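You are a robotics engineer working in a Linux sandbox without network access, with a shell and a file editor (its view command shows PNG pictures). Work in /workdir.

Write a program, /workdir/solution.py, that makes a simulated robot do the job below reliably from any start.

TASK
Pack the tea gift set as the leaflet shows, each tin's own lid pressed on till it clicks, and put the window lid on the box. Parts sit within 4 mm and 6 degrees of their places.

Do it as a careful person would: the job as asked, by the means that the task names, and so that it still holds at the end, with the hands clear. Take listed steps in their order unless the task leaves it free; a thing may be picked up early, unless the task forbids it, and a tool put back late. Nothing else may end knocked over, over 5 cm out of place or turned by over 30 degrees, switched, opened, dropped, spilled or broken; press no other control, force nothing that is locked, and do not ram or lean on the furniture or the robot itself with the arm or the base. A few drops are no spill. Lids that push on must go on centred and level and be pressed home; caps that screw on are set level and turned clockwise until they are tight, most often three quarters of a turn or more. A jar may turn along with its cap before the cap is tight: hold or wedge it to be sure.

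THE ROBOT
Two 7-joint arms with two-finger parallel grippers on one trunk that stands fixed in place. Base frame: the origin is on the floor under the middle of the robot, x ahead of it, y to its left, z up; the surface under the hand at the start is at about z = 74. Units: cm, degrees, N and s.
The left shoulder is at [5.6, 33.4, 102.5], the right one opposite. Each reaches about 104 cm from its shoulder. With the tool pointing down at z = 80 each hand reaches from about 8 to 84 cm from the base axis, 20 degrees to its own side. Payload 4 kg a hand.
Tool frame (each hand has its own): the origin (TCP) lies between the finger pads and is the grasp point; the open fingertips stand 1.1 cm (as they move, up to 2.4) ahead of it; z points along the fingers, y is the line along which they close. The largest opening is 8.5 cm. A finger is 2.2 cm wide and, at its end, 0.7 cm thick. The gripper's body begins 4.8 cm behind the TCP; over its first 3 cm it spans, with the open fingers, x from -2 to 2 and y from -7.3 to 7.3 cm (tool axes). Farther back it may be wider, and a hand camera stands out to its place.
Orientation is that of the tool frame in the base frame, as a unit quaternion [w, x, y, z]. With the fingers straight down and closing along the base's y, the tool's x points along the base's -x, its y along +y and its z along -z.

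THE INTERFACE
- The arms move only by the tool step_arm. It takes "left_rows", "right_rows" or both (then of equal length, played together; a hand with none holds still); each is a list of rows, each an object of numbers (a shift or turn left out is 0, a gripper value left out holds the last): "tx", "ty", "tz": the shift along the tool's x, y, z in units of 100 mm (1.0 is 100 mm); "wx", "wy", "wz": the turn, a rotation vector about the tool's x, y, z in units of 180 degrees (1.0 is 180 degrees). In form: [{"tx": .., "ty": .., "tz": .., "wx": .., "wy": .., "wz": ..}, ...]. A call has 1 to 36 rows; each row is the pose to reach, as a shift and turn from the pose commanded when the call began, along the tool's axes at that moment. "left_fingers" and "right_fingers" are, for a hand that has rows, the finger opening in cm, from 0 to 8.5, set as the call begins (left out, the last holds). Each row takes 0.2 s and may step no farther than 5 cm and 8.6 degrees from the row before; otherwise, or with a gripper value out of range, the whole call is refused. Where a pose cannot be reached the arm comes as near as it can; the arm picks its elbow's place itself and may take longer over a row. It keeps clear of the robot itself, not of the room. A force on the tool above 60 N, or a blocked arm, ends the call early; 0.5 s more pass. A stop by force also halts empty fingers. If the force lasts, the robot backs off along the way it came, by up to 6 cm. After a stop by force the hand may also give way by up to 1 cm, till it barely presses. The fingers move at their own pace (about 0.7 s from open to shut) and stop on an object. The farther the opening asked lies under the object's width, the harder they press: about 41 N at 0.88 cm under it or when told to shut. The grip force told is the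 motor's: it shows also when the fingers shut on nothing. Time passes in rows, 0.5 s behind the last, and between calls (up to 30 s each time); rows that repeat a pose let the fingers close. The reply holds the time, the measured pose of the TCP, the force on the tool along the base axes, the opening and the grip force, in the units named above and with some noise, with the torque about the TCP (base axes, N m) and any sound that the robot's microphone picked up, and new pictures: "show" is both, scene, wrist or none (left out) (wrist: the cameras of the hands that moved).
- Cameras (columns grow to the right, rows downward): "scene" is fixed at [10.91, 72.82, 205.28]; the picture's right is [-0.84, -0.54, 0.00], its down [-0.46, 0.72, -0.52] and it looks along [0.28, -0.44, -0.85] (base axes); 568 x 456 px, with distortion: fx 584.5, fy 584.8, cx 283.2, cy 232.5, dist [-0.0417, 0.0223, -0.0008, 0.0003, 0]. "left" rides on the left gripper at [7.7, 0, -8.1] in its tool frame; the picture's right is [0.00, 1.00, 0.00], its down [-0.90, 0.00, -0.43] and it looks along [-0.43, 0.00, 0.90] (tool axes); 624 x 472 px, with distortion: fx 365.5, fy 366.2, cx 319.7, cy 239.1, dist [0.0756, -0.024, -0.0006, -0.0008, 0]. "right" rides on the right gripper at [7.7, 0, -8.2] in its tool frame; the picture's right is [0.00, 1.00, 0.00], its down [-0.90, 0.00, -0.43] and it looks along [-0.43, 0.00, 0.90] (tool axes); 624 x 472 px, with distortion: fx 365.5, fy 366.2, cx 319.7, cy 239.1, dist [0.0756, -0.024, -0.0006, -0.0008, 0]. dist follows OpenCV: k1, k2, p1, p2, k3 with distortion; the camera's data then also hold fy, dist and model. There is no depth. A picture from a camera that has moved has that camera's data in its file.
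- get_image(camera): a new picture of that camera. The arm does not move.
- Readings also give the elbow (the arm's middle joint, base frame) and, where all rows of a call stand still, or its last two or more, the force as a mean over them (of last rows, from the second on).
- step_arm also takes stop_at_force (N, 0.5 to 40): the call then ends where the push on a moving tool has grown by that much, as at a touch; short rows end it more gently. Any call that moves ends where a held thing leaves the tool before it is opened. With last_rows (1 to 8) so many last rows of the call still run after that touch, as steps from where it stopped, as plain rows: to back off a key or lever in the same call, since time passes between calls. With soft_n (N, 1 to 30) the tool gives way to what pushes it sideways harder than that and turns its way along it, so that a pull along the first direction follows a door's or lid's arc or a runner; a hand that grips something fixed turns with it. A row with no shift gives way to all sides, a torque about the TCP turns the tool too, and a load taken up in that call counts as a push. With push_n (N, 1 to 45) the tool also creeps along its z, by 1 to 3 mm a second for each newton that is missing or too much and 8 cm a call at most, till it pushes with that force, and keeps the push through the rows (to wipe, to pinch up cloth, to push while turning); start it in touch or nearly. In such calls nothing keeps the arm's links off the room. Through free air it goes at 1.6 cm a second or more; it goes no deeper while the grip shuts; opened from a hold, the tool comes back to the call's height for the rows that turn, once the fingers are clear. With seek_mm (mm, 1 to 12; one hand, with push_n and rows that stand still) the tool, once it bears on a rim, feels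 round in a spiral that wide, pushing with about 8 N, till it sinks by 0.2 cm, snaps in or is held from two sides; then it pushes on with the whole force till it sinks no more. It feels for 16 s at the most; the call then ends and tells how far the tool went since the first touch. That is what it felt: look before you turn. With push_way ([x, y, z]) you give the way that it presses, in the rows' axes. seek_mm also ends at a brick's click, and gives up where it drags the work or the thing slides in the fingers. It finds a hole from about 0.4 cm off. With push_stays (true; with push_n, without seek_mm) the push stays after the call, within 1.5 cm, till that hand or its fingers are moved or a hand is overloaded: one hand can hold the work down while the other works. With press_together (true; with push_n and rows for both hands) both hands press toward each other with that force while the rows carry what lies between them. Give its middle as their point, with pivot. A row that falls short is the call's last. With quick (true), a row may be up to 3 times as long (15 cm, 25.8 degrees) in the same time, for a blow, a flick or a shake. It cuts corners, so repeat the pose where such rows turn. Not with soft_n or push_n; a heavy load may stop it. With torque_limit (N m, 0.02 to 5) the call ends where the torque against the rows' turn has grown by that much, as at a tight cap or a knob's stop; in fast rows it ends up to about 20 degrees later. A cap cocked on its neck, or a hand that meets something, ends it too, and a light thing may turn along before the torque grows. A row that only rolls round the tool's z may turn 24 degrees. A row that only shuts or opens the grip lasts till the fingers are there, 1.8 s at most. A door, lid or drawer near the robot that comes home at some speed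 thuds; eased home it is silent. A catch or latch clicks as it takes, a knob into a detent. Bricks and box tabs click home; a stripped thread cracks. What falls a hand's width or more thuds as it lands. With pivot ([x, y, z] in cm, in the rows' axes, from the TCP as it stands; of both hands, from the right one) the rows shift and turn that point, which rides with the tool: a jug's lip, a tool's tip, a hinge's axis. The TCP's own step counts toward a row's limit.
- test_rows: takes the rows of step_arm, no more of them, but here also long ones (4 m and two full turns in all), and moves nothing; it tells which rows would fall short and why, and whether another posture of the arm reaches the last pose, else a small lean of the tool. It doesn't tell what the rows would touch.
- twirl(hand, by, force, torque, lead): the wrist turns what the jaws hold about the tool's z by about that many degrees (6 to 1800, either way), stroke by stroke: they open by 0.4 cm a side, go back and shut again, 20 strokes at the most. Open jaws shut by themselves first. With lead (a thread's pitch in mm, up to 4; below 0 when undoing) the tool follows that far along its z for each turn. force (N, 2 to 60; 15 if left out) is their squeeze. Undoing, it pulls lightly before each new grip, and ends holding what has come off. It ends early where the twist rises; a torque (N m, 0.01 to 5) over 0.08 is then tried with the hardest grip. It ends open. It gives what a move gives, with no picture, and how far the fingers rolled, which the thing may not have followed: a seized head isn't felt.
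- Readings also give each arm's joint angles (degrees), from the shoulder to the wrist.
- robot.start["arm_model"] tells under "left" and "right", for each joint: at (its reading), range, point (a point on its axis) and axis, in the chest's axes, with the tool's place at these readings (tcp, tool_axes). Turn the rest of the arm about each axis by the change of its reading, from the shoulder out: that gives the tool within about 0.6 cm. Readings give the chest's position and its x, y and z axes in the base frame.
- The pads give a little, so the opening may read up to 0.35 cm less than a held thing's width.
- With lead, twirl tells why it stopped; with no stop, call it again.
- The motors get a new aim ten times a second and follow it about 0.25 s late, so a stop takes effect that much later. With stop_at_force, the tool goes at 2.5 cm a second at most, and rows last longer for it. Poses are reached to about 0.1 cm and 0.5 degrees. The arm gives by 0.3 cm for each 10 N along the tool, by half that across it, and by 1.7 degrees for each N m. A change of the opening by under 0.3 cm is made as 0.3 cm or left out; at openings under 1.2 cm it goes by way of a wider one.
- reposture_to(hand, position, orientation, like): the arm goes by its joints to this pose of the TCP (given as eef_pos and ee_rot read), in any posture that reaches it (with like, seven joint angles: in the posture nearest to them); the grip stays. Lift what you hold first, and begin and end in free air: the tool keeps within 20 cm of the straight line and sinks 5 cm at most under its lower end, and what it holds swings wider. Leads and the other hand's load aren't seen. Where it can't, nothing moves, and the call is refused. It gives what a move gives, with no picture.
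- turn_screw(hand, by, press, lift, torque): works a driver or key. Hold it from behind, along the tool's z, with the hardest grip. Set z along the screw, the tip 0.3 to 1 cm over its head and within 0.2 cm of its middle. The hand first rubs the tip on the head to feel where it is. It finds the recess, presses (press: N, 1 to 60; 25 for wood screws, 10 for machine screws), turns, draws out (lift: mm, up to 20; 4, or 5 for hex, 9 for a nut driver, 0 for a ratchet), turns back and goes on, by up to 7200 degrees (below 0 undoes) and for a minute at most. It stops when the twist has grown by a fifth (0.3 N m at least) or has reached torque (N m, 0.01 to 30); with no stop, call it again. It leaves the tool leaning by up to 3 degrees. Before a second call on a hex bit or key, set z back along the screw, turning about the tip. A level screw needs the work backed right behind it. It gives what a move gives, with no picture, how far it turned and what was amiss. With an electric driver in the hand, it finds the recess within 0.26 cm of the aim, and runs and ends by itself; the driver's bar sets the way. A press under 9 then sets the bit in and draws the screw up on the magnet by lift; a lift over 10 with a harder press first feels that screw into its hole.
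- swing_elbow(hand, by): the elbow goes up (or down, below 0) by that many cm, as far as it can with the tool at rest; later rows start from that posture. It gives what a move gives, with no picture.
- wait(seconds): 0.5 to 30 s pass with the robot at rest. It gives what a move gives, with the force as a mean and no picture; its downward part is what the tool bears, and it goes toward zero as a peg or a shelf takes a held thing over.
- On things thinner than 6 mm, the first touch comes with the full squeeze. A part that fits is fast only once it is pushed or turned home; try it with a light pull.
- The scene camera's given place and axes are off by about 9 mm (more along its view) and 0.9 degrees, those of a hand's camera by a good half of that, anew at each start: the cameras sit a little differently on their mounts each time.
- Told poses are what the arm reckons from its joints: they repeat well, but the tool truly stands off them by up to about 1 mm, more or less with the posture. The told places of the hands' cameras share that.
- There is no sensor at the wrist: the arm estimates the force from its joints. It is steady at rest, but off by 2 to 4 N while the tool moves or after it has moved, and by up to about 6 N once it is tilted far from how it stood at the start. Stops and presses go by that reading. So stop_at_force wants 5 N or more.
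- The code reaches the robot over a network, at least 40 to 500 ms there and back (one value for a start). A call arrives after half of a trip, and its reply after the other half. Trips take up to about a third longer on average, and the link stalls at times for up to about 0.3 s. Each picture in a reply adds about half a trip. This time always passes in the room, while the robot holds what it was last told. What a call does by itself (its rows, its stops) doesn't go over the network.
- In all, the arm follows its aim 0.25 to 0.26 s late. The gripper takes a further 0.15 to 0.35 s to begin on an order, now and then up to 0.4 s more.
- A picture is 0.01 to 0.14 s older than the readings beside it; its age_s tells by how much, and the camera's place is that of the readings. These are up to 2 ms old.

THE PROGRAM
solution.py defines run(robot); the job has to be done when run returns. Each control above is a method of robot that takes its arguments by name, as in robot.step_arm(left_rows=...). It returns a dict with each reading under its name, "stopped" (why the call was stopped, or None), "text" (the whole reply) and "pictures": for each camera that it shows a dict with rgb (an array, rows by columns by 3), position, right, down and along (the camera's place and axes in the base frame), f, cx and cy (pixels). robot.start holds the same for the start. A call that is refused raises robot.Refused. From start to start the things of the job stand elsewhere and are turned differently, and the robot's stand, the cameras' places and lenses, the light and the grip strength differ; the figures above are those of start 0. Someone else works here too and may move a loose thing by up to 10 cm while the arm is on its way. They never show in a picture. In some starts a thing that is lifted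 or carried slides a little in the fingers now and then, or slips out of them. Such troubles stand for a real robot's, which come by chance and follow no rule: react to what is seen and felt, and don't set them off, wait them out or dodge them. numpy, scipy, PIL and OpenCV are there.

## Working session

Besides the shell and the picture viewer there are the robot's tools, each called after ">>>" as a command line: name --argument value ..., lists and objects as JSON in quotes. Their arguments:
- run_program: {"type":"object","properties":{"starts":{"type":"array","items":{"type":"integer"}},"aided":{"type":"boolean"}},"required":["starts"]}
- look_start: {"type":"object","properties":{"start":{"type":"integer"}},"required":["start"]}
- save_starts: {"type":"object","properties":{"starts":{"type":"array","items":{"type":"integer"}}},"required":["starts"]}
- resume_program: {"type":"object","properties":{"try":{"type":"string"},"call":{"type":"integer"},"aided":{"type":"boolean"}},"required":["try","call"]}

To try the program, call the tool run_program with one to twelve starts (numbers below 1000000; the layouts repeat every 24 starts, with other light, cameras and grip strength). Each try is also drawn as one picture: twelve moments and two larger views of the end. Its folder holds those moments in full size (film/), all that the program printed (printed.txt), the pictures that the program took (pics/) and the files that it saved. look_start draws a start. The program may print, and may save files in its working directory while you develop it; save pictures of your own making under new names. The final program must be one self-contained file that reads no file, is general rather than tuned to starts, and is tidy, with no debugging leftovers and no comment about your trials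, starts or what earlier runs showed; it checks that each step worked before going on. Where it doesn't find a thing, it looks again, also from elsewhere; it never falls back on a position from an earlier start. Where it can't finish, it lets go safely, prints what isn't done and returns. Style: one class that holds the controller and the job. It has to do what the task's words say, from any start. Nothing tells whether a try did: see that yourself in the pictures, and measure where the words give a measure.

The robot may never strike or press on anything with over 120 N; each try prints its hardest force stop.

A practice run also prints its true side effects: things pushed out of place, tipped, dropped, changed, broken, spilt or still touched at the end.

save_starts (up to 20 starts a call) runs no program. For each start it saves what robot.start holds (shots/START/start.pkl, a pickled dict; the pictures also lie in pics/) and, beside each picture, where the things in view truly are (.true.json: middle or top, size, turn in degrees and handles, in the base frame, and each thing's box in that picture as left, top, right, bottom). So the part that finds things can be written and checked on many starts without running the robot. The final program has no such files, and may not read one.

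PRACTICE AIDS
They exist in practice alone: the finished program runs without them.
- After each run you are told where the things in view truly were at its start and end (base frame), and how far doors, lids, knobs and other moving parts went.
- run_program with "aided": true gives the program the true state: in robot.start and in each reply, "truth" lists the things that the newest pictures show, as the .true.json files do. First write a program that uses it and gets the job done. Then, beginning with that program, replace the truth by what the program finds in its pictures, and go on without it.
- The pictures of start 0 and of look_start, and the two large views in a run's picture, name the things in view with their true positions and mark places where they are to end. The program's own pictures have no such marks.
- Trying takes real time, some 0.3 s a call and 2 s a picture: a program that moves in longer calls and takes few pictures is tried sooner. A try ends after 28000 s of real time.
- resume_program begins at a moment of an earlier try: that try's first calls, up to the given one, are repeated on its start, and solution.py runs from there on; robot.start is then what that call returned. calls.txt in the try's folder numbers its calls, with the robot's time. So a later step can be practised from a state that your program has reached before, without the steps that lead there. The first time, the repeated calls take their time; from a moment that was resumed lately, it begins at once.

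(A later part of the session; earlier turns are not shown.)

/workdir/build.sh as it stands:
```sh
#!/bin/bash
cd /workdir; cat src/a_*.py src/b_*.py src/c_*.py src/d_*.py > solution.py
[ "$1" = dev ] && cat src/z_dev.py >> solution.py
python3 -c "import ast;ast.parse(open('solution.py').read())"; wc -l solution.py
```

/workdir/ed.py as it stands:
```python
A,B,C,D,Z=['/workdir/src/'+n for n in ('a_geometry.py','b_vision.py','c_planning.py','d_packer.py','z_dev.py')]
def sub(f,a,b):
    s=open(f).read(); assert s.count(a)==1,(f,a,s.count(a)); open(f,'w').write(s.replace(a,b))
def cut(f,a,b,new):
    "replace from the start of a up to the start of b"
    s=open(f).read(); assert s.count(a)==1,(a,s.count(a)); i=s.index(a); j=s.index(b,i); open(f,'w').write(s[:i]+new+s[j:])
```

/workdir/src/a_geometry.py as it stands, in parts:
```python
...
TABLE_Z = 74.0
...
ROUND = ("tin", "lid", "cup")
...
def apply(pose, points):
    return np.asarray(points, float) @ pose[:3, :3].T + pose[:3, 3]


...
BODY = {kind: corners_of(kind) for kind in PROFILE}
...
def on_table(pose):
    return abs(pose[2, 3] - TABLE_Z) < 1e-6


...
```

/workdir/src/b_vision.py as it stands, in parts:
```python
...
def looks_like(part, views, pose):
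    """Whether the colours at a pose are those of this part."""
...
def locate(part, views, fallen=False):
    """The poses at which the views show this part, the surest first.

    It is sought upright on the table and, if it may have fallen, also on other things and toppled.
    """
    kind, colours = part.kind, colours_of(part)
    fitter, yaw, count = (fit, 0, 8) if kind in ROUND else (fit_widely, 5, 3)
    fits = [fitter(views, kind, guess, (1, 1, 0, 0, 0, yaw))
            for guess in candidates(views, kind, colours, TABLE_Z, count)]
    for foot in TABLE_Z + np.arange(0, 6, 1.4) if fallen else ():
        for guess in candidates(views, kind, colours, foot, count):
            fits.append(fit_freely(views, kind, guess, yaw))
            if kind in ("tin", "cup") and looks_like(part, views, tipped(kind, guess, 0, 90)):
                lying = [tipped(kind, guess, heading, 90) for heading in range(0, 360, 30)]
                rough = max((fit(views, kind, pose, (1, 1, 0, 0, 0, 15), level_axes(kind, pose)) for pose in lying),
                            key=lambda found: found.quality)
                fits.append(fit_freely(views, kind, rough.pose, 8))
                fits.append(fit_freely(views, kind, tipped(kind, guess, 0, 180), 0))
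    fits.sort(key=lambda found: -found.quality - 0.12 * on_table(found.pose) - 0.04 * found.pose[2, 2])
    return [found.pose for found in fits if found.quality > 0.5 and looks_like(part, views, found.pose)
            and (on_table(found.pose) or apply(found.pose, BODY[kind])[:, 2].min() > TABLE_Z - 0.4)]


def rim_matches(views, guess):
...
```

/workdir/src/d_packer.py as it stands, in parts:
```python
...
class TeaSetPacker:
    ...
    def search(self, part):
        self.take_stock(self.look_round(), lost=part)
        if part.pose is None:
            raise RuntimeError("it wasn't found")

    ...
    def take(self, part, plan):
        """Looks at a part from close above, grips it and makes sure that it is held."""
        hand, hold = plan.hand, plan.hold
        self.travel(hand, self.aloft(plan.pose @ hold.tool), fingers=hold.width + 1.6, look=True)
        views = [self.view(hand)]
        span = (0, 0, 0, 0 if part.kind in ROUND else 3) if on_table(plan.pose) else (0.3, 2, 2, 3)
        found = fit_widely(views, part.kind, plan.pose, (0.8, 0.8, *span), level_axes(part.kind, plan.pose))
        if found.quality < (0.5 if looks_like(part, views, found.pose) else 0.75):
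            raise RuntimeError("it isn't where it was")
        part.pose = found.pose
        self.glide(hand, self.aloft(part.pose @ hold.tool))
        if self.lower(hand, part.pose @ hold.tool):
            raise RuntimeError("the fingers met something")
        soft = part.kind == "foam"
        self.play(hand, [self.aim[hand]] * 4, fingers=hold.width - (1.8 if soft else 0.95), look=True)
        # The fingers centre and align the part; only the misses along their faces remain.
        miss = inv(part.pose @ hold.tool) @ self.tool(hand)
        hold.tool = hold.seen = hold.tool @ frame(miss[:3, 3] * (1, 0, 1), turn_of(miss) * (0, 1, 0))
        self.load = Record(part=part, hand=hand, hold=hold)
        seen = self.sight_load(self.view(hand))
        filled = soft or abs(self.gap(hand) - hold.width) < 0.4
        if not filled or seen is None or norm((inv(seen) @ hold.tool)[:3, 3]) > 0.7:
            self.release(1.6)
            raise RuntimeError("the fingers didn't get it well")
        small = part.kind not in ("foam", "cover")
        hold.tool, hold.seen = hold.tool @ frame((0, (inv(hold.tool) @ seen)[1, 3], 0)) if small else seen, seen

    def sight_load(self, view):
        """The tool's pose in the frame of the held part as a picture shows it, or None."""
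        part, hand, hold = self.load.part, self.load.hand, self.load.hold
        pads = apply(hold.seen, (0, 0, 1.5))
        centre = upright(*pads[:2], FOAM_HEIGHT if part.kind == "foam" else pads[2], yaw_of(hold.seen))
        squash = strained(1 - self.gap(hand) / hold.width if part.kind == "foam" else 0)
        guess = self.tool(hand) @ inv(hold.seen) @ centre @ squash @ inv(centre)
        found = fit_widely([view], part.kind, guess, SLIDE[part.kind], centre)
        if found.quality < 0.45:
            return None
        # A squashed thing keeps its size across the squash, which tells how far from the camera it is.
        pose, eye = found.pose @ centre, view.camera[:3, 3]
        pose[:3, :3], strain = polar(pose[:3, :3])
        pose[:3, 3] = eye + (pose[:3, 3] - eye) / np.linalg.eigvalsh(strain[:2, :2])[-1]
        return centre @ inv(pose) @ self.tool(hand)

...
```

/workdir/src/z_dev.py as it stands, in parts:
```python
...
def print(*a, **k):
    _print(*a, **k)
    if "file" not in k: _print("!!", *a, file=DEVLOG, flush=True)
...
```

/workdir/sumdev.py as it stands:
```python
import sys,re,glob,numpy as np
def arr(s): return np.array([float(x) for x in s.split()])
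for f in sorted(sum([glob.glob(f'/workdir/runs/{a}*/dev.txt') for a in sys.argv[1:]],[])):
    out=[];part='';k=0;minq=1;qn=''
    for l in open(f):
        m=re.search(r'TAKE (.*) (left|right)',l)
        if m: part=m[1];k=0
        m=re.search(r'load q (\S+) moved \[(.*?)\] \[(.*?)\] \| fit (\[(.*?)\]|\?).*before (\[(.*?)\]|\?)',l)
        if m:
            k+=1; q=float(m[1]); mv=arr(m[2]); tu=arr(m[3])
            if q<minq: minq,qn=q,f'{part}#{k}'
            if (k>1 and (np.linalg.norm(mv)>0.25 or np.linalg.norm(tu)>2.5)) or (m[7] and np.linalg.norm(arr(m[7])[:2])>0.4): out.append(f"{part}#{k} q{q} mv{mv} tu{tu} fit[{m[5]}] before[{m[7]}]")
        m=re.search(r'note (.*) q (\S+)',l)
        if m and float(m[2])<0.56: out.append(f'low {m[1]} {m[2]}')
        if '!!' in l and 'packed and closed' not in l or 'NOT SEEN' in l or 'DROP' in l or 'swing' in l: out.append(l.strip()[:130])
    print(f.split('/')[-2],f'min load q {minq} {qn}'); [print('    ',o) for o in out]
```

```bash
cd /workdir && cat > t25.py <<'E'
import re,glob,sys,collections,numpy as np
Q=collections.defaultdict(list)
for f in sorted(sum([glob.glob(f'runs/{a}*/dev.txt') for a in sys.argv[1:]],[])):
    part='';k=j=0; st=f.split('start')[1].split('/')[0]
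    for l in open(f):
        m=re.search(r'TAKE (.*) (left|right)',l)
        if m: part=m[1];k=j=0
        kind=part if 'window' in part else part.split(' ')[0] if part[:3] in('cup','foa','sco') else part.split(' ')[-1]
        m=re.search(r'load (?:NOT SEEN )?q (\S+)',l)
        if m: k+=1; Q[kind,'load',min(k,3)].append((float(m[1]),st,part))
        m=re.search(r'note (.*) q (\S+)',l)
        if m and m[1]==part: j+=1; j<3 and Q[kind,'note',j].append((float(m[2]),st,part))
for k in sorted(Q):
    v=sorted(Q[k]); print(k,len(v),'med',v[len(v)//2][0],' '.join(f'{a}({b}{c[0]})' for a,b,c in v[:7]))
E
python3 t25.py 021 022 025 026 036
```

```text
('cup', 'load', 1) 109 med 0.94 0.15(116c) 0.73(128c) 0.8(128c) 0.82(108c) 0.84(112c) 0.86(108c) 0.86(138c)
('cup', 'load', 2) 108 med 0.93 0.74(128c) 0.75(128c) 0.81(108c) 0.83(104c) 0.84(142c) 0.84(221c) 0.85(117c)
('cup', 'load', 3) 108 med 0.92 0.71(114c) 0.73(112c) 0.74(108c) 0.76(112c) 0.76(115c) 0.77(108c) 0.77(111c)
('cup', 'note', 1) 109 med 0.96 0.71(128c) 0.89(117c) 0.9(145c) 0.91(117c) 0.91(121c) 0.91(123c) 0.91(125c)
('cup', 'note', 2) 108 med 1.0 1.0(104c) 1.0(104c) 1.0(104c) 1.0(108c) 1.0(108c) 1.0(108c) 1.0(111c)
('foam', 'load', 1) 41 med 1.0 0.77(116f) 0.93(117f) 0.97(126f) 0.98(122f) 0.98(142f) 0.98(143f) 0.99(104f)
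('foam', 'load', 2) 38 med 0.99 0.95(114f) 0.96(108f) 0.97(112f) 0.97(113f) 0.97(122f) 0.97(125f) 0.97(138f)
('foam', 'load', 3) 92 med 1.0 0.97(139f) 0.97(225f) 0.98(122f) 0.98(124f) 0.98(141f) 0.98(141f) 0.98(142f)
('foam', 'note', 1) 42 med 1.0 0.98(108f) 0.99(119f) 0.99(138f) 1.0(104f) 1.0(111f) 1.0(111f) 1.0(112f)
('lid', 'load', 1) 146 med 0.97 0.06(104r) 0.11(111j) 0.74(225r) 0.79(127r) 0.8(112r) 0.81(129r) 0.83(117r)
('lid', 'load', 2) 144 med 0.98 0.62(225r) 0.7(129r) 0.75(127r) 0.76(112r) 0.77(221r) 0.83(117r) 0.83(124r)
('lid', 'load', 3) 144 med 0.92 0.63(225r) 0.69(221r) 0.71(129r) 0.72(127r) 0.74(112r) 0.75(142r) 0.79(112s)
('lid', 'note', 1) 146 med 0.97 0.52(121j) 0.55(221r) 0.63(125r) 0.67(140r) 0.68(120r) 0.72(104r) 0.72(124r)
('lid', 'note', 2) 144 med 0.82 0.48(119s) 0.49(115s) 0.49(143s) 0.49(235s) 0.5(112s) 0.5(120s) 0.5(144s)
('scoop', 'load', 1) 36 med 0.89 0.79(119s) 0.8(138s) 0.81(128s) 0.84(115s) 0.84(128s) 0.85(235s) 0.86(121s)
('scoop', 'load', 2) 36 med 0.86 0.75(138s) 0.79(125s) 0.8(118s) 0.8(139s) 0.8(221s) 0.81(112s) 0.81(129s)
('scoop', 'load', 3) 36 med 0.88 0.76(121s) 0.77(111s) 0.79(138s) 0.79(225s) 0.8(122s) 0.81(129s) 0.83(114s)
('scoop', 'note', 1) 36 med 0.96 0.95(114s) 0.95(115s) 0.95(138s) 0.96(104s) 0.96(108s) 0.96(111s) 0.96(112s)
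('scoop', 'note', 2) 36 med 1.0 1.0(104s) 1.0(108s) 1.0(111s) 1.0(112s) 1.0(113s) 1.0(114s) 1.0(115s)
('tin', 'load', 1) 149 med 0.75 0.54(128s) 0.57(125r) 0.57(221s) 0.58(114s) 0.58(120s) 0.58(121s) 0.59(124s)
('tin', 'load', 2) 144 med 0.8 0.56(116s) 0.57(128s) 0.57(235s) 0.58(129s) 0.59(126s) 0.59(221s) 0.61(225s)
('tin', 'load', 3) 146 med 0.75 0.45(113r) 0.46(108r) 0.47(116s) 0.47(221s) 0.5(125s) 0.51(112s) 0.52(114s)
('tin', 'note', 1) 156 med 0.78 0.0(117j) 0.03(126r) 0.07(122j) 0.07(142o) 0.1(143j) 0.14(144r) 0.14(146o)
('tin', 'note', 2) 144 med 1.0 0.98(108o) 0.98(108s) 0.98(118s) 0.98(125o) 1.0(104j) 1.0(104o) 1.0(104r)
('window lid', 'load', 1) 38 med 0.99 0.96(126w) 0.96(128w) 0.97(126w) 0.97(142w) 0.98(108w) 0.98(111w) 0.98(113w)
('window lid', 'load', 2) 36 med 0.99 0.96(123w) 0.97(128w) 0.97(142w) 0.98(108w) 0.98(111w) 0.98(120w) 0.98(122w)
('window lid', 'load', 3) 36 med 1.0 0.97(142w) 0.98(108w) 0.98(111w) 0.98(120w) 0.98(122w) 0.98(125w) 0.98(126w)
('window lid', 'note', 1) 41 med 0.96 0.41(128w) 0.43(128w) 0.44(128w) 0.93(142w) 0.95(115w) 0.95(124w) 0.95(221w)
('window lid', 'note', 2) 36 med 1.0 0.95(128w) 0.99(104w) 0.99(115w) 0.99(119w) 0.99(128w) 0.99(139w) 0.99(140w)
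```

```bash
cd /workdir && python3 - <<'E'
from ed import *
sub(B,'''    return [found.pose for found in fits if found.quality > 0.5 and looks_like(part, views, found.pose)
            and (on_table(found.pose) or apply(found.pose, BODY[kind])[:, 2].min() > TABLE_Z - 0.4)]
''','''    return [found.pose for found in fits
            if found.quality > (0.42 if kind in ROUND and on_table(found.pose) else 0.5)
            and apply(found.pose, BODY[kind])[:, 2].min() > TABLE_Z - 0.4 and looks_like(part, views, found.pose)]
''') if False else None
sub(B,'''    return [found.pose for found in fits if found.quality > 0.5 and looks_like(part, views, found.pose)
''','''    return [found.pose for found in fits if looks_like(part, views, found.pose)
            and found.quality > (0.42 if kind in ROUND and on_table(found.pose) else 0.5)
''')
sub(D,"if found.quality < (0.5 if looks_like","if found.quality < (0.42 if looks_like")
sub(D,'''        if found.quality < 0.45:
            return None''','''        if found.quality < 0.38:
            return None''')
E
./build.sh dev; python3 t15.py 0.55,0.55,0.55,1.0 142 143; python3 t15.py 1,1,1 130 128 235
```

```text
1497 solution.py
036_start143 ['oolong tin e0.3 q0.54', 'smoked tin e0.3 q0.48']
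036_start142 ['rose tin e0.1 q0.49']
0.55,0.55,0.55,1.0 good 0
1,1,1 good 3
```

>>> run_program --starts '[147,148,149,150,151,152,153,154,155,156,157,158]' --aided true

```text
start 147: the program ran to its end; ended at 591 s after 216 calls; force stops 0; side effects: none; picture: runs/039_start147/film.png
truly, at the start (base frame, cm): tea set box middle [39.7, -2.5, 76.0], turned 10.0 degrees; foam insert middle [59.8, 43.2, 75.2], turned 20.0 degrees; jasmine tea tin middle [68.0, -17.6, 76.6], turned -123.0 degrees; oolong tea tin middle [64.6, 23.4, 76.6], turned 94.0 degrees; rose tea tin middle [82.3, -30.7, 76.6], turned 166.0 degrees; smoked tea tin middle [66.4, 9.3, 76.6], turned -120.0 degrees; tasting cup middle [36.3, 12.5, 75.9], turned 175.0 degrees; tasting cup middle [72.0, -29.9, 75.9], turned 84.0 degrees; tasting cup middle [46.8, 26.9, 75.9], turned -132.0 degrees; bamboo scoop middle [63.3, -4.0, 74.9], turned -98.0 degrees; window lid middle [65.1, -48.9, 77.2], turned 12.0 degrees; jasmine tin lid middle [82.7, 25.2, 74.6], turned -86.0 degrees; oolong tin lid middle [53.8, -17.2, 74.6], turned 81.0 degrees; rose tin lid middle [54.4, 16.4, 74.6], turned 180.0 degrees; smoked tin lid middle [55.8, -24.5, 74.6], turned -10.0 degrees
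truly, at the end (base frame, cm): tea set box middle [39.9, -2.4, 76.0], turned 11.0 degrees; foam insert middle [39.8, -2.3, 75.6], turned -169.0 degrees; jasmine tea tin middle [50.2, -3.6, 77.0], turned -101.0 degrees; rose tea tin middle [37.2, -6.1, 77.0], turned 87.0 degrees; smoked tea tin middle [30.8, -7.2, 77.0], turned 65.0 degrees; tasting cup middle [43.7, 1.9, 76.3], turned -174.0 degrees; tasting cup middle [49.5, 3.0, 76.3], turned 108.0 degrees; tasting cup middle [38.1, 0.8, 76.3], turned -146.0 degrees; bamboo scoop middle [30.4, -0.5, 76.9], turned -169.0 degrees; window lid middle [39.9, -2.3, 79.6], turned 11.0 degrees; jasmine tin lid middle [50.2, -3.6, 79.3], turned -116.0 degrees; oolong tin lid middle [43.7, -4.9, 79.3], turned 97.0 degrees; rose tin lid middle [37.2, -6.1, 79.3], turned 148.0 degrees; smoked tin lid middle [30.8, -7.2, 79.3], turned 25.0 degrees
The set is packed and closed.

start 148: the program ran to its end; ended at 629 s after 230 calls; force stops 0; side effects: none; picture: runs/039_start148/film.png
truly, at the start (base frame, cm): tea set box middle [58.5, 1.6, 76.0], turned -89.0 degrees; foam insert middle [54.0, 47.6, 75.2], turned -163.0 degrees; jasmine tea tin middle [62.7, -25.9, 76.6], turned 149.0 degrees; oolong tea tin middle [72.5, 11.0, 76.6], turned 99.0 degrees; rose tea tin middle [71.4, -11.7, 76.6], turned 34.0 degrees; smoked tea tin middle [75.6, 32.4, 76.6], turned 170.0 degrees; tasting cup middle [72.2, 19.9, 75.9], turned -149.0 degrees; tasting cup middle [49.4, -28.7, 75.9], turned 123.0 degrees; tasting cup middle [40.6, 10.0, 75.9], turned -138.0 degrees; bamboo scoop middle [46.2, -12.4, 74.9], turned -67.0 degrees; window lid middle [58.0, -45.8, 77.2], turned 173.0 degrees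; jasmine tin lid middle [37.0, 29.5, 74.6], turned -92.0 degrees; oolong tin lid middle [56.5, -18.0, 74.6], turned 4.0 degrees; rose tin lid middle [53.7, 23.2, 74.6], turned -116.0 degrees; smoked tin lid middle [71.3, -27.0, 74.6], turned 139.0 degrees
truly, at the end (base frame, cm): tea set box middle [58.7, 1.6, 76.0], turned -88.0 degrees; foam insert middle [58.8, 1.6, 75.6], turned -88.0 degrees; jasmine tea tin middle [61.7, 11.6, 77.0], turned 157.0 degrees; oolong tea tin middle [62.0, 5.1, 77.0], turned 105.0 degrees; smoked tea tin middle [62.4, -8.2, 77.0], turned 152.0 degrees; tasting cup middle [55.4, 0.4, 76.3], turned -147.0 degrees; tasting cup middle [55.1, 11.9, 76.3], turned 137.0 degrees; tasting cup middle [55.2, 6.2, 76.3], turned -118.0 degrees; bamboo scoop middle [55.7, -7.3, 76.9], turned -89.0 degrees; window lid middle [58.7, 1.6, 79.6], turned -88.0 degrees; jasmine tin lid middle [61.7, 11.6, 79.3], turned -17.0 degrees; oolong tin lid middle [62.0, 5.1, 79.3], turned 23.0 degrees; rose tin lid middle [61.9, -1.5, 79.3], turned -132.0 degrees; smoked tin lid middle [62.4, -8.2, 79.3], turned 158.0 degrees
oolong tin: it isn't where it was
The set is packed and closed.

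start 149: the program ran to its end; ended at 645 s after 228 calls; force stops 0; side effects: none; picture: runs/039_start149/film.png
truly, at the start (base frame, cm): tea set box middle [46.4, 11.8, 76.0], turned 179.0 degrees; foam insert middle [69.0, 48.0, 75.2], turned 148.0 degrees; jasmine tea tin middle [39.0, -9.2, 76.6], turned 98.0 degrees; oolong tea tin middle [67.4, 26.7, 76.6], turned 105.0 degrees; rose tea tin middle [68.7, -26.3, 76.6], turned -92.0 degrees; smoked tea tin middle [72.7, 16.8, 76.6], turned -91.0 degrees; tasting cup middle [60.2, -2.8, 75.9], turned -139.0 degrees; tasting cup middle [70.8, -10.6, 75.9], turned -117.0 degrees; tasting cup middle [42.1, 33.0, 75.9], turned 91.0 degrees; bamboo scoop middle [51.6, -11.7, 74.9], turned 94.0 degrees; window lid middle [46.7, -44.5, 77.2], turned 0.0 degrees; jasmine tin lid middle [57.9, 27.9, 74.6], turned 115.0 degrees; oolong tin lid middle [71.6, 2.7, 74.6], turned -151.0 degrees; rose tin lid middle [74.7, 28.3, 74.6], turned 175.0 degrees; smoked tin lid middle [43.0, -24.7, 74.6], turned 3.0 degrees
truly, at the end (base frame, cm): tea set box middle [46.6, 11.7, 76.0], turned 179.0 degrees; foam insert middle [46.7, 11.7, 75.6], turned -1.0 degrees; oolong tea tin middle [43.5, 15.0, 77.0], turned 80.0 degrees; rose tea tin middle [50.1, 14.9, 77.0], turned 2.0 degrees; smoked tea tin middle [56.7, 14.7, 77.0], turned -104.0 degrees; tasting cup middle [36.3, 8.5, 76.3], turned -127.0 degrees; tasting cup middle [42.0, 8.4, 76.3], turned -106.0 degrees; tasting cup middle [47.9, 8.3, 76.3], turned 60.0 degrees; bamboo scoop middle [55.5, 8.2, 76.9], turned -1.0 degrees; window lid middle [46.7, 11.7, 79.6], turned -1.0 degrees; jasmine tin lid middle [36.9, 15.1, 79.3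], turned 91.0 degrees; oolong tin lid middle [43.5, 15.0, 79.3], turned -86.0 degrees; rose tin lid middle [50.1, 14.9, 79.3], turned 156.0 degrees; smoked tin lid middle [56.7, 14.7, 79.3], turned 38.0 degrees
foam insert: the fingers met something
The set is packed and closed.

start 150: the program ran to its end; ended at 645 s after 236 calls; force stops 0; side effects: none; picture: runs/039_start150/film.png
truly, at the start (base frame, cm): tea set box middle [59.4, -3.2, 76.0], turned -90.0 degrees; foam insert middle [69.4, 41.4, 75.2], turned 26.0 degrees; jasmine tea tin middle [74.6, -11.7, 76.6], turned -148.0 degrees; oolong tea tin middle [42.8, 28.8, 76.6], turned 121.0 degrees; rose tea tin middle [43.0, -32.0, 76.6], turned 12.0 degrees; smoked tea tin middle [70.0, 18.8, 76.6], turned 71.0 degrees; tasting cup middle [37.9, 12.3, 75.9], turned 124.0 degrees; tasting cup middle [63.0, -23.2, 75.9], turned 42.0 degrees; tasting cup middle [73.7, 1.8, 75.9], turned -115.0 degrees; bamboo scoop middle [42.8, -11.9, 74.9], turned -157.0 degrees; window lid middle [62.6, -50.6, 77.2], turned 2.0 degrees; jasmine tin lid middle [61.5, 19.3, 74.6], turned -118.0 degrees; oolong tin lid middle [53.9, -24.6, 74.6], turned 99.0 degrees; rose tin lid middle [74.2, 10.8, 74.6], turned -168.0 degrees; smoked tin lid middle [66.8, -33.7, 74.6], turned 51.0 degrees
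truly, at the end (base frame, cm): tea set box middle [59.4, -3.2, 76.0], turned -89.0 degrees; foam insert middle [59.4, -3.2, 75.6], turned -89.0 degrees; jasmine tea tin middle [62.5, 6.8, 77.0], turned -154.0 degrees; oolong tea tin middle [62.6, 0.2, 77.0], turned -175.0 degrees; rose tea tin middle [62.6, -6.5, 77.0], turned 26.0 degrees; smoked tea tin middle [62.8, -13.0, 77.0], turned 65.0 degrees; tasting cup middle [55.9, 1.5, 76.3], turned 137.0 degrees; tasting cup middle [55.9, 7.3, 76.3], turned -36.0 degrees; tasting cup middle [56.1, -4.4, 76.3], turned -110.0 degrees; bamboo scoop middle [56.0, -12.0, 76.9], turned -89.0 degrees; window lid middle [59.5, -3.2, 79.6], turned 91.0 degrees; jasmine tin lid middle [62.5, 6.8, 79.3], turned -129.0 degrees; oolong tin lid middle [62.6, 0.2, 79.3], turned 124.0 degrees; rose tin lid middle [62.6, -6.5, 79.3], turned -179.0 degrees; smoked tin lid middle [62.8, -13.0, 79.3], turned 70.0 degrees
foam insert: it slipped out of the fingers
The set is packed and closed.

start 151: the program ran to its end; ended at 790 s after 260 calls; force stops 0; side effects: none; picture: runs/039_start151/film.png
truly, at the start (base frame, cm): tea set box middle [61.1, -0.6, 76.0], turned -89.0 degrees; foam insert middle [53.7, 42.0, 75.2], turned -5.0 degrees; jasmine tea tin middle [73.3, -20.7, 76.6], turned 29.0 degrees; oolong tea tin middle [73.8, 14.8, 76.6], turned -160.0 degrees; rose tea tin middle [74.5, 1.4, 76.6], turned -134.0 degrees; smoked tea tin middle [37.5, 24.1, 76.6], turned -90.0 degrees; tasting cup middle [52.1, 19.7, 75.9], turned -145.0 degrees; tasting cup middle [46.5, -1.4, 75.9], turned -10.0 degrees; tasting cup middle [60.9, 19.1, 75.9], turned -79.0 degrees; bamboo scoop middle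 [55.1, -23.3, 74.9], turned 86.0 degrees; window lid middle [63.3, -50.1, 77.2], turned -167.0 degrees; jasmine tin lid middle [64.1, 27.2, 74.6], turned -85.0 degrees; oolong tin lid middle [44.2, -18.1, 74.6], turned -146.0 degrees; rose tin lid middle [75.8, 27.2, 74.6], turned 111.0 degrees; smoked tin lid middle [81.0, -32.8, 74.6], turned 120.0 degrees
truly, at the end (base frame, cm): tea set box middle [61.4, -0.6, 76.0], turned -88.0 degrees; foam insert middle [61.5, -0.7, 75.6], turned -88.0 degrees; jasmine tea tin middle [64.4, 9.3, 77.0], turned 42.0 degrees; oolong tea tin middle [64.6, 2.8, 77.0], turned -158.0 degrees; rose tea tin middle [64.8, -3.9, 77.0], turned -132.0 degrees; smoked tea tin middle [65.0, -10.4, 77.0], turned -130.0 degrees; tasting cup middle [57.9, 3.9, 76.3], turned -144.0 degrees; tasting cup middle [57.8, 9.6, 76.3], turned 106.0 degrees; tasting cup middle [58.1, -1.9, 76.3], turned -84.0 degrees; bamboo scoop middle [58.4, -9.7, 76.9], turned 92.0 degrees; window lid middle [61.4, -0.6, 79.6], turned -88.0 degrees; jasmine tin lid middle [64.4, 9.3, 79.3], turned -100.0 degrees; oolong tin lid middle [64.6, 2.8, 79.3], turned -174.0 degrees; rose tin lid middle [64.8, -3.9, 79.3], turned 83.0 degrees; smoked tin lid middle [65.0, -10.4, 79.3], turned 146.0 degrees
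foam insert: it slipped out of the fingers
oolong tin: it isn't where it was
The set is packed and closed.

start 152: the program ran to its end; ended at 639 s after 237 calls; force stops 0; side effects: none; picture: runs/039_start152/film.png
truly, at the start (base frame, cm): tea set box middle [64.6, 6.3, 76.0], turned -101.0 degrees; foam insert middle [64.8, 50.6, 75.2], turned -177.0 degrees; jasmine tea tin middle [37.8, -6.4, 76.6], turned -84.0 degrees; oolong tea tin middle [39.3, 33.7, 76.6], turned 76.0 degrees; rose tea tin middle [69.5, -17.4, 76.6], turned 18.0 degrees; smoked tea tin middle [64.7, 28.3, 76.6], turned -61.0 degrees; tasting cup middle [82.2, 33.1, 75.9], turned 178.0 degrees; tasting cup middle [77.3, -20.3, 75.9], turned -129.0 degrees; tasting cup middle [49.4, 27.3, 75.9], turned -172.0 degrees; bamboo scoop middle [46.6, -29.2, 74.9], turned -95.0 degrees; window lid middle [65.5, -39.8, 77.2], turned 179.0 degrees; jasmine tin lid middle [73.3, 33.6, 74.6], turned -94.0 degrees; oolong tin lid middle [49.4, -7.8, 74.6], turned -72.0 degrees; rose tin lid middle [47.5, 18.2, 74.6], turned -175.0 degrees; smoked tin lid middle [54.0, -19.8, 74.6], turned -76.0 degrees
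truly, at the end (base frame, cm): tea set box middle [64.8, 6.4, 76.0], turned -100.0 degrees; foam insert middle [64.9, 6.3, 75.6], turned -100.0 degrees; jasmine tea tin middle [69.8, 15.6, 77.0], turned -64.0 degrees; oolong tea tin middle [68.6, 9.0, 77.0], turned 102.0 degrees; rose tea tin middle [67.6, 2.6, 77.0], turned 7.0 degrees; smoked tea tin middle [66.4, -3.9, 77.0], turned -85.0 degrees; tasting cup middle [62.4, 11.5, 76.3], turned 150.0 degrees; tasting cup middle [63.5, 17.2, 76.3], turned -146.0 degrees; tasting cup middle [61.4, 5.9, 76.3], turned 171.0 degrees; window lid middle [64.8, 6.4, 79.6], turned -100.0 degrees; oolong tin lid middle [68.6, 9.0, 79.3], turned -46.0 degrees; rose tin lid middle [67.6, 2.6, 79.3], turned -168.0 degrees; smoked tin lid middle [66.4, -3.9, 79.3], turned -63.0 degrees
foam insert: the fingers met something
The set is packed and closed.

start 153: the program ran to its end; ended at 1877 s after 622 calls; force stops 0; side effects: none; picture: runs/039_start153/film.png
truly, at the start (base frame, cm): tea set box middle [64.3, -1.0, 76.0], turned -90.0 degrees; foam insert middle [80.8, 36.8, 75.2], turned 163.0 degrees; jasmine tea tin middle [57.5, -35.2, 76.6], turned -179.0 degrees; oolong tea tin middle [47.9, 3.5, 76.6], turned -130.0 degrees; rose tea tin middle [70.9, -22.1, 76.6], turned 146.0 degrees; smoked tea tin middle [49.4, 22.1, 76.6], turned -179.0 degrees; tasting cup middle [61.6, 20.1, 75.9], turned 156.0 degrees; tasting cup middle [78.3, -9.1, 75.9], turned 27.0 degrees; tasting cup middle [80.2, 1.9, 75.9], turned -169.0 degrees; bamboo scoop middle [48.2, -23.7, 74.9], turned -72.0 degrees; window lid middle [66.4, -51.6, 77.2], turned -3.0 degrees; jasmine tin lid middle [71.0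, 19.7, 74.6], turned -58.0 degrees; oolong tin lid middle [44.2, -10.8, 74.6], turned -170.0 degrees; rose tin lid middle [59.2, 38.6, 74.6], turned 136.0 degrees; smoked tin lid middle [60.5, -26.0, 74.6], turned 34.0 degrees
truly, at the end (base frame, cm): tea set box middle [64.6, -0.9, 76.0], turned -92.0 degrees; foam insert middle [64.7, -0.9, 75.6], turned -92.0 degrees; jasmine tea tin middle [68.2, 8.9, 77.0], turned -174.0 degrees; oolong tea tin middle [68.0, 2.4, 77.0], turned -107.0 degrees; smoked tea tin middle [67.6, -10.9, 77.0], turned 179.0 degrees; tasting cup middle [61.4, -2.0, 76.3], turned 154.0 degrees; tasting cup middle [61.4, 3.8, 76.3], turned 25.0 degrees; tasting cup middle [61.4, 9.7, 76.3], turned -99.0 degrees; bamboo scoop middle [61.0, -9.7, 76.9], turned -92.0 degrees; window lid middle [64.6, -0.8, 79.6], turned 88.0 degrees; jasmine tin lid middle [68.2, 8.9, 79.3], turned -65.0 degrees; oolong tin lid middle [68.0, 2.4, 79.3], turned -150.0 degrees; rose tin lid middle [67.8, -4.2, 79.3], turned 115.0 degrees; smoked tin lid middle [67.6, -10.9, 79.3], turned 51.0 degrees
foam insert: no hand reaches both it and its place
foam insert: no hand reaches both it and its place
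foam insert: no hand reaches both it and its place
foam insert: no hand reaches both it and its place
foam insert: no hand reaches both it and its place
foam insert: no hand reaches both it and its place
oolong lid: it slipped out of the fingers
rose lid: it slipped out of the fingers
The set is packed and closed.

start 154: the program ran to its end; ended at 749 s after 271 calls; force stops 0; side effects: none; picture: runs/039_start154/film.png
truly, at the start (base frame, cm): tea set box middle [59.8, -1.3, 76.0], turned -88.0 degrees; foam insert middle [76.0, 40.8, 75.2], turned -174.0 degrees; jasmine tea tin middle [78.3, -31.9, 76.6], turned 28.0 degrees; oolong tea tin middle [47.6, 19.3, 76.6], turned 24.0 degrees; rose tea tin middle [72.7, -13.7, 76.6], turned 105.0 degrees; smoked tea tin middle [63.9, 22.2, 76.6], turned 106.0 degrees; tasting cup middle [73.2, 18.8, 75.9], turned -39.0 degrees; tasting cup middle [73.0, 0.9, 75.9], turned -22.0 degrees; tasting cup middle [52.0, 29.2, 75.9], turned 11.0 degrees; bamboo scoop middle [43.7, -9.6, 74.9], turned -174.0 degrees; window lid middle [54.4, -49.0, 77.2], turned -16.0 degrees; jasmine tin lid middle [86.3, 26.5, 74.6], turned -10.0 degrees; oolong tin lid middle [57.1, -23.6, 74.6], turned -176.0 degrees; rose tin lid middle [38.9, 2.7, 74.6], turned -65.0 degrees; smoked tin lid middle [49.0, -26.9, 74.6], turned -73.0 degrees; leaflet middle [89.3, -1.9, 87.3], turned -89.0 degrees
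truly, at the end (base frame, cm): tea set box middle [60.0, -1.4, 76.0], turned -88.0 degrees; foam insert middle [60.1, -1.5, 75.6], turned -88.0 degrees; jasmine tea tin middle [62.9, 8.6, 77.0], turned 49.0 degrees; oolong tea tin middle [63.3, 2.0, 77.0], turned 29.0 degrees; rose tea tin middle [63.5, -4.5, 77.0], turned 119.0 degrees; smoked tea tin middle [63.8, -11.2, 77.0], turned 106.0 degrees; tasting cup middle [56.6, 3.1, 76.3], turned -35.0 degrees; tasting cup middle [56.8, -2.8, 76.3], turned -26.0 degrees; tasting cup middle [56.3, 9.0, 76.3], turned 91.0 degrees; bamboo scoop middle [57.1, -10.5, 76.9], turned -88.0 degrees; window lid middle [60.0, -1.5, 79.6], turned 93.0 degrees; jasmine tin lid middle [62.9, 8.6, 79.3], turned -37.0 degrees; oolong tin lid middle [63.3, 2.0, 79.3], turned -158.0 degrees; rose tin lid middle [63.5, -4.5, 79.3], turned -87.0 degrees; smoked tin lid middle [63.8, -11.2, 79.3], turned -59.0 degrees
oolong tin: it slipped out of the fingers
oolong lid: the fingers didn't get it well
The set is packed and closed.

start 155: the program ran to its end; ended at 566 s after 213 calls; force stops 0; side effects: none; picture: runs/039_start155/film.png
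truly, at the start (base frame, cm): tea set box middle [59.2, -4.1, 76.0], turned -180.0 degrees; foam insert middle [61.9, 39.3, 75.2], turned 17.0 degrees; jasmine tea tin middle [66.7, -26.6, 76.6], turned 154.0 degrees; oolong tea tin middle [74.9, 10.6, 76.6], turned 46.0 degrees; rose tea tin middle [52.8, -29.8, 76.6], turned 63.0 degrees; smoked tea tin middle [85.0, 19.4, 76.6], turned -3.0 degrees; tasting cup middle [58.3, 15.0, 75.9], turned 84.0 degrees; tasting cup middle [75.2, -28.7, 75.9], turned -179.0 degrees; tasting cup middle [65.2, 11.4, 75.9], turned -72.0 degrees; bamboo scoop middle [73.0, -18.1, 74.9], turned 165.0 degrees; window lid middle [68.2, -56.0, 77.2], turned 1.0 degrees; jasmine tin lid middle [70.3, 23.2, 74.6], turned -103.0 degrees; oolong tin lid middle [49.8, -19.2, 74.6], turned 135.0 degrees; rose tin lid middle [45.0, 23.2, 74.6], turned 100.0 degrees; smoked tin lid middle [78.6, -41.4, 74.6], turned -148.0 degrees
truly, at the end (base frame, cm): tea set box middle [59.4, -4.2, 76.0], turned -180.0 degrees; foam insert middle [59.5, -4.2, 75.6], turned 0.0 degrees; oolong tea tin middle [56.1, -1.1, 77.0], turned -37.0 degrees; rose tea tin middle [62.7, -1.0, 77.0], turned 87.0 degrees; smoked tea tin middle [69.5, -1.0, 77.0], turned 57.0 degrees; tasting cup middle [54.9, -7.6, 76.3], turned 72.0 degrees; tasting cup middle [49.2, -7.8, 76.3], turned 127.0 degrees; tasting cup middle [60.6, -7.6, 76.3], turned -84.0 degrees; window lid middle [59.4, -4.1, 79.6], turned 0.0 degrees; oolong tin lid middle [56.1, -1.1, 79.3], turned 149.0 degrees; rose tin lid middle [62.7, -1.0, 79.3], turned 119.0 degrees; smoked tin lid middle [69.5, -1.0, 79.3], turned -65.0 degrees
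The set is packed and closed.

start 156: the program ran to its end; ended at 570 s after 213 calls; force stops 0; side effects: none; picture: runs/039_start156/film.png
truly, at the start (base frame, cm): tea set box middle [46.7, -3.6, 76.0], turned 161.0 degrees; foam insert middle [62.3, 36.6, 75.2], turned 177.0 degrees; jasmine tea tin middle [57.5, -22.7, 76.6], turned -148.0 degrees; oolong tea tin middle [72.2, 10.1, 76.6], turned 134.0 degrees; rose tea tin middle [66.8, -29.1, 76.6], turned -16.0 degrees; smoked tea tin middle [74.2, 19.9, 76.6], turned 28.0 degrees; tasting cup middle [70.5, -5.4, 75.9], turned -75.0 degrees; tasting cup middle [46.3, -21.0, 75.9], turned -7.0 degrees; tasting cup middle [45.8, 19.0, 75.9], turned -113.0 degrees; bamboo scoop middle [40.5, -31.4, 74.9], turned -171.0 degrees; window lid middle [66.7, -52.8, 77.2], turned -180.0 degrees; jasmine tin lid middle [64.4, 18.6, 74.6], turned -162.0 degrees; oolong tin lid middle [74.8, -15.3, 74.6], turned -5.0 degrees; rose tin lid middle [55.1, 18.0, 74.6], turned 69.0 degrees; smoked tin lid middle [73.4, -37.4, 74.6], turned -61.0 degrees
truly, at the end (base frame, cm): tea set box middle [46.7, -3.7, 76.0], turned 161.0 degrees; foam insert middle [46.8, -3.8, 75.6], turned -19.0 degrees; jasmine tea tin middle [38.5, 2.5, 77.0], turned -155.0 degrees; oolong tea tin middle [44.8, 0.4, 77.0], turned 85.0 degrees; tasting cup middle [35.9, -3.6, 76.3], turned -133.0 degrees; window lid middle [46.8, -3.8, 79.6], turned 161.0 degrees; jasmine tin lid middle [38.5, 2.5, 79.3], turned 166.0 degrees; oolong tin lid middle [44.8, 0.4, 79.3], turned 23.0 degrees
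The set is packed and closed.

start 157: the program ran to its end; ended at 710 s after 238 calls; force stops 0; side effects: none; picture: runs/039_start157/film.png
truly, at the start (base frame, cm): tea set box middle [57.8, 0.5, 76.0], turned -90.0 degrees; foam insert middle [50.7, 43.0, 75.2], turned 171.0 degrees; jasmine tea tin middle [55.0, -30.6, 76.6], turned -99.0 degrees; oolong tea tin middle [70.8, -4.4, 76.6], turned -80.0 degrees; rose tea tin middle [73.5, -16.2, 76.6], turned 142.0 degrees; smoked tea tin middle [71.2, 13.3, 76.6], turned 13.0 degrees; tasting cup middle [36.2, 12.1, 75.9], turned 77.0 degrees; tasting cup middle [59.3, -22.7, 75.9], turned 71.0 degrees; tasting cup middle [67.0, 24.7, 75.9], turned 172.0 degrees; bamboo scoop middle [37.1, -17.2, 74.9], turned 6.0 degrees; window lid middle [62.3, -50.9, 77.2], turned 173.0 degrees; jasmine tin lid middle [43.4, 26.9, 74.6], turned -16.0 degrees; oolong tin lid middle [69.9, -28.3, 74.6], turned 12.0 degrees; rose tin lid middle [40.0, -5.4, 74.6], turned 52.0 degrees; smoked tin lid middle [65.3, -36.1, 74.6], turned -112.0 degrees
truly, at the end (base frame, cm): tea set box middle [57.9, 0.5, 76.0], turned -90.0 degrees; foam insert middle [57.9, 0.5, 75.6], turned -90.0 degrees; oolong tea tin middle [61.2, 3.9, 77.0], turned -91.0 degrees; smoked tea tin middle [61.2, -9.3, 77.0], turned 20.0 degrees; tasting cup middle [54.5, -0.6, 76.3], turned 102.0 degrees; tasting cup middle [54.5, 5.1, 76.3], turned 71.0 degrees; tasting cup middle [54.5, 11.0, 76.3], turned 154.0 degrees; bamboo scoop middle [54.6, -8.4, 76.9], turned 90.0 degrees; window lid middle [57.9, 0.6, 79.6], turned -90.0 degrees; jasmine tin lid middle [61.1, 10.4, 79.3], turned -33.0 degrees; oolong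 tin lid middle [61.2, 3.9, 79.3], turned 42.0 degrees; rose tin lid middle [61.2, -2.7, 79.3], turned 45.0 degrees; smoked tin lid middle [61.2, -9.3, 79.3], turned -106.0 degrees
foam insert: the fingers met something
The set is packed and closed.

start 158: the program ran to its end; ended at 723 s after 269 calls; force stops 0; side effects: none; picture: runs/039_start158/film.png
truly, at the start (base frame, cm): tea set box middle [63.5, -3.0, 76.0], turned -90.0 degrees; foam insert middle [77.0, 34.1, 75.2], turned -178.0 degrees; jasmine tea tin middle [77.8, -7.4, 76.6], turned 115.0 degrees; oolong tea tin middle [63.8, 19.1, 76.6], turned 132.0 degrees; rose tea tin middle [42.7, -20.1, 76.6], turned -127.0 degrees; smoked tea tin middle [79.0, 18.7, 76.6], turned 171.0 degrees; tasting cup middle [41.4, 2.3, 75.9], turned 56.0 degrees; tasting cup middle [66.7, -29.3, 75.9], turned -89.0 degrees; tasting cup middle [46.2, 11.0, 75.9], turned -20.0 degrees; bamboo scoop middle [43.5, -9.0, 74.9], turned -62.0 degrees; window lid middle [70.8, -43.8, 77.2], turned 177.0 degrees; jasmine tin lid middle [42.1, 30.2, 74.6], turned -132.0 degrees; oolong tin lid middle [57.0, -26.9, 74.6], turned 66.0 degrees; rose tin lid middle [77.6, 1.5, 74.6], turned 95.0 degrees; smoked tin lid middle [78.4, -30.0, 74.6], turned 43.0 degrees
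truly, at the end (base frame, cm): tea set box middle [63.8, -3.1, 76.0], turned -89.0 degrees; foam insert middle [63.9, -3.1, 75.6], turned -89.0 degrees; jasmine tea tin middle [66.9, 6.9, 77.0], turned 122.0 degrees; oolong tea tin middle [67.1, 0.3, 77.0], turned 134.0 degrees; rose tea tin middle [67.2, -6.4, 77.0], turned -153.0 degrees; smoked tea tin middle [67.3, -13.0, 77.0], turned 153.0 degrees; tasting cup middle [60.3, 7.3, 76.3], turned 74.0 degrees; tasting cup middle [60.4, 1.4, 76.3], turned -6.0 degrees; bamboo scoop middle [60.4, -12.0, 76.9], turned -89.0 degrees; window lid middle [63.8, -3.1, 79.6], turned -89.0 degrees; jasmine tin lid middle [66.9, 6.9, 79.3], turned -87.0 degrees; oolong tin lid middle [67.1, 0.3, 79.3], turned 46.0 degrees; rose tin lid middle [67.2, -6.4, 79.3], turned 126.0 degrees; smoked tin lid middle [67.3, -13.0, 79.3], turned 121.0 degrees
jasmine lid: it slipped out of the fingers
oolong lid: the fingers didn't get it well
The set is packed and closed.
```

```bash
cd /workdir; python3 sumdev.py 039 | cut -c1-200; grep -h 'dip in' runs/039*/dev.txt | cut -c1-70 | tr '\n' ';'
```

```text
039_start147 min load q 0.72 smoked tin#2
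     low smoked lid 0.54
039_start148 min load q 0.56 smoked tin#3
     low oolong tin 0.10
     !! oolong tin: it isn't where it was
039_start149 min load q 0.61 rose tin#1
     !! foam insert: the fingers met something
039_start150 min load q 0.61 rose tin#3
     [32 121]   DROP [('foam insert', [68.7, 32.2, 75.2], 0)]
     !! foam insert: it slipped out of the fingers
     foam insert#2 q1.0 mv[ 0.12 -0.2  -0.05] tu[-2.6 -1.8 -0.5] fit[-0.12  0.24  0.02] before[0.03 0.33 0.08]
     rose tin#3 q0.61 mv[ 0.02  0.04 -0.35] tu[-0. -0.  0.] fit[ 0.03 -0.09  0.01] before[ 0.05 -0.13  0.4 ]
039_start151 min load q 0.67 smoked tin#3
     [31 124]   DROP [('foam insert', [53.7, 42.0, 75.2], 0)]
     !! foam insert: it slipped out of the fingers
     foam insert#2 q0.96 mv[-0.11  0.26 -0.15] tu[ 3.7  2.9 -0.4] fit[ 0.07 -0.11 -0.01] before[-0.11 -0.17  0.15]
     low oolong tin 0.17
     !! oolong tin: it isn't where it was
039_start152 min load q 0.48 smoked tin#3
     !! foam insert: the fingers met something
039_start153 min load q 0.48 foam insert#1
     !! foam insert: no hand reaches both it and its place
     !! foam insert: no hand reaches both it and its place
     !! foam insert: no hand reaches both it and its place
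     !! foam insert: no hand reaches both it and its place
     !! foam insert: no hand reaches both it and its place
     !! foam insert: no hand reaches both it and its place
     foam insert#2 q1.0 mv[-0.   -0.17 -0.09] tu[-0.5 -3.1  3.5] fit[-0.18  0.04 -0.02] before[-0.02 -0.03  0.08]
     [463 1426]   DROP [('tea set box', [64.5, -0.9, 76.0], 0), ('foam insert', [64.6, -0.9, 75.6], 0), ('oolong tin lid', [53.2, -6.2,
     !! oolong lid: it slipped out of the fingers
     [505 1551]   DROP []
     !! rose lid: it slipped out of the fingers
     low smoked lid 0.49
     window lid#2 q1.0 mv[-0.09 -0.01 -0.63] tu[ 0.  -0.2  0.2] fit[ 0.13 -0.09 -0.01] before[0.12 0.   0.62]
039_start154 min load q 0.5 smoked tin#7
     [58 190]   DROP [('oolong tea tin', [47.6, 19.2, 76.6], 0)]
     !! oolong tin: it slipped out of the fingers
     smoked tin#2 q0.59 mv[ 0.05  0.03 -0.29] tu[ 0. -0.  0.] fit[-0.21  0.2   0.02] before[-0.27  0.21  0.41]
     jasmine lid#3 q0.94 mv[-0.04  0.    0.1 ] tu[ 0.  -2.9  0. ] fit[-0.13  0.16 -0.04] before[-0.11  0.13 -0.12]
     [140 421]   load NOT SEEN q 0.03 gap 4.0 [ 6.22 -4.14  0.05] tilt 0.1/0
     !! oolong lid: the fingers didn't get it well
     low smoked lid 0.54
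     smoked lid#3 q0.83 mv[ 0.21 -0.   -0.23] tu[-0.  -1.6  0. ] fit[0.06 0.02 0.27] before[-0.11 -0.14  0.48]
     scoop#2 q0.94 mv[ 0.19  0.17 -0.01] tu[-0.  0.  0.] fit[-0.03 -0.04  0.09] before[ 0.14 -0.26 -0.05]
     window lid#2 q0.99 mv[ 0.12  0.22 -0.02] tu[ 0.2 -0.1 -0. ] fit[-0.03 -0.13  0.02] before[ 0.18 -0.24  0.04]
039_start155 min load q 0.61 rose tin#1
     low smoked lid 0.55
     smoked lid#3 q0.95 mv[0.07 0.01 0.03] tu[ 0.  -2.6  0. ] fit[-0.1  -0.1  -0.01] before[-0.11 -0.12 -0.04]
039_start156 min load q 0.57 smoked tin#3
039_start157 min load q 0.61 jasmine tin#3
     !! foam insert: the fingers met something
     low smoked lid 0.54
     window lid#2 q0.98 mv[-0.09 -0.2  -0.41] tu[-0.2  0.  -0.1] fit[ 0.23  0.1  -0.03] before[0.04 0.19 0.38]
039_start158 min load q 0.61 smoked tin#3
     [97 284]   DROP [('jasmine tin lid', [42.3, 30.0, 74.6], 0)]
     !! jasmine lid: it slipped out of the fingers
     [137 395]   load NOT SEEN q 0.00 gap 4.09 [-5.81 -5.44  0.05] tilt 0.2/0
     !! oolong lid: the fingers didn't get it well
[40 145]   dip in True [3.11 3.12 5.71 5.72];[37 133]   dip in True [5.89 5.87 3.05 3.04];[60 232]   dip in True [2.98 2.99 5.9  5.92];[62 225]   dip in True [3.11 3.09 5.79 5.77];[61 238]   dip in True [5.8  5.81 3.   3.01];[60 218]   dip in True [5.81 5.82 2.99 3.  ];[391 1226]   dip in True [3.03 3.06 5.84 5.86];[37 135]   dip in True [5.93 5.94 3.02 3.02];[37 132]   dip in True [2.96 2.92 5.89 5.84];[39 147]   dip in True [2.91 2.92 5.86 5.87];[61 246]   dip in True [2.88 2.98 5.76 5.86];[37 128]   dip in True [5.93 5.93 3.06 3.06];
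```

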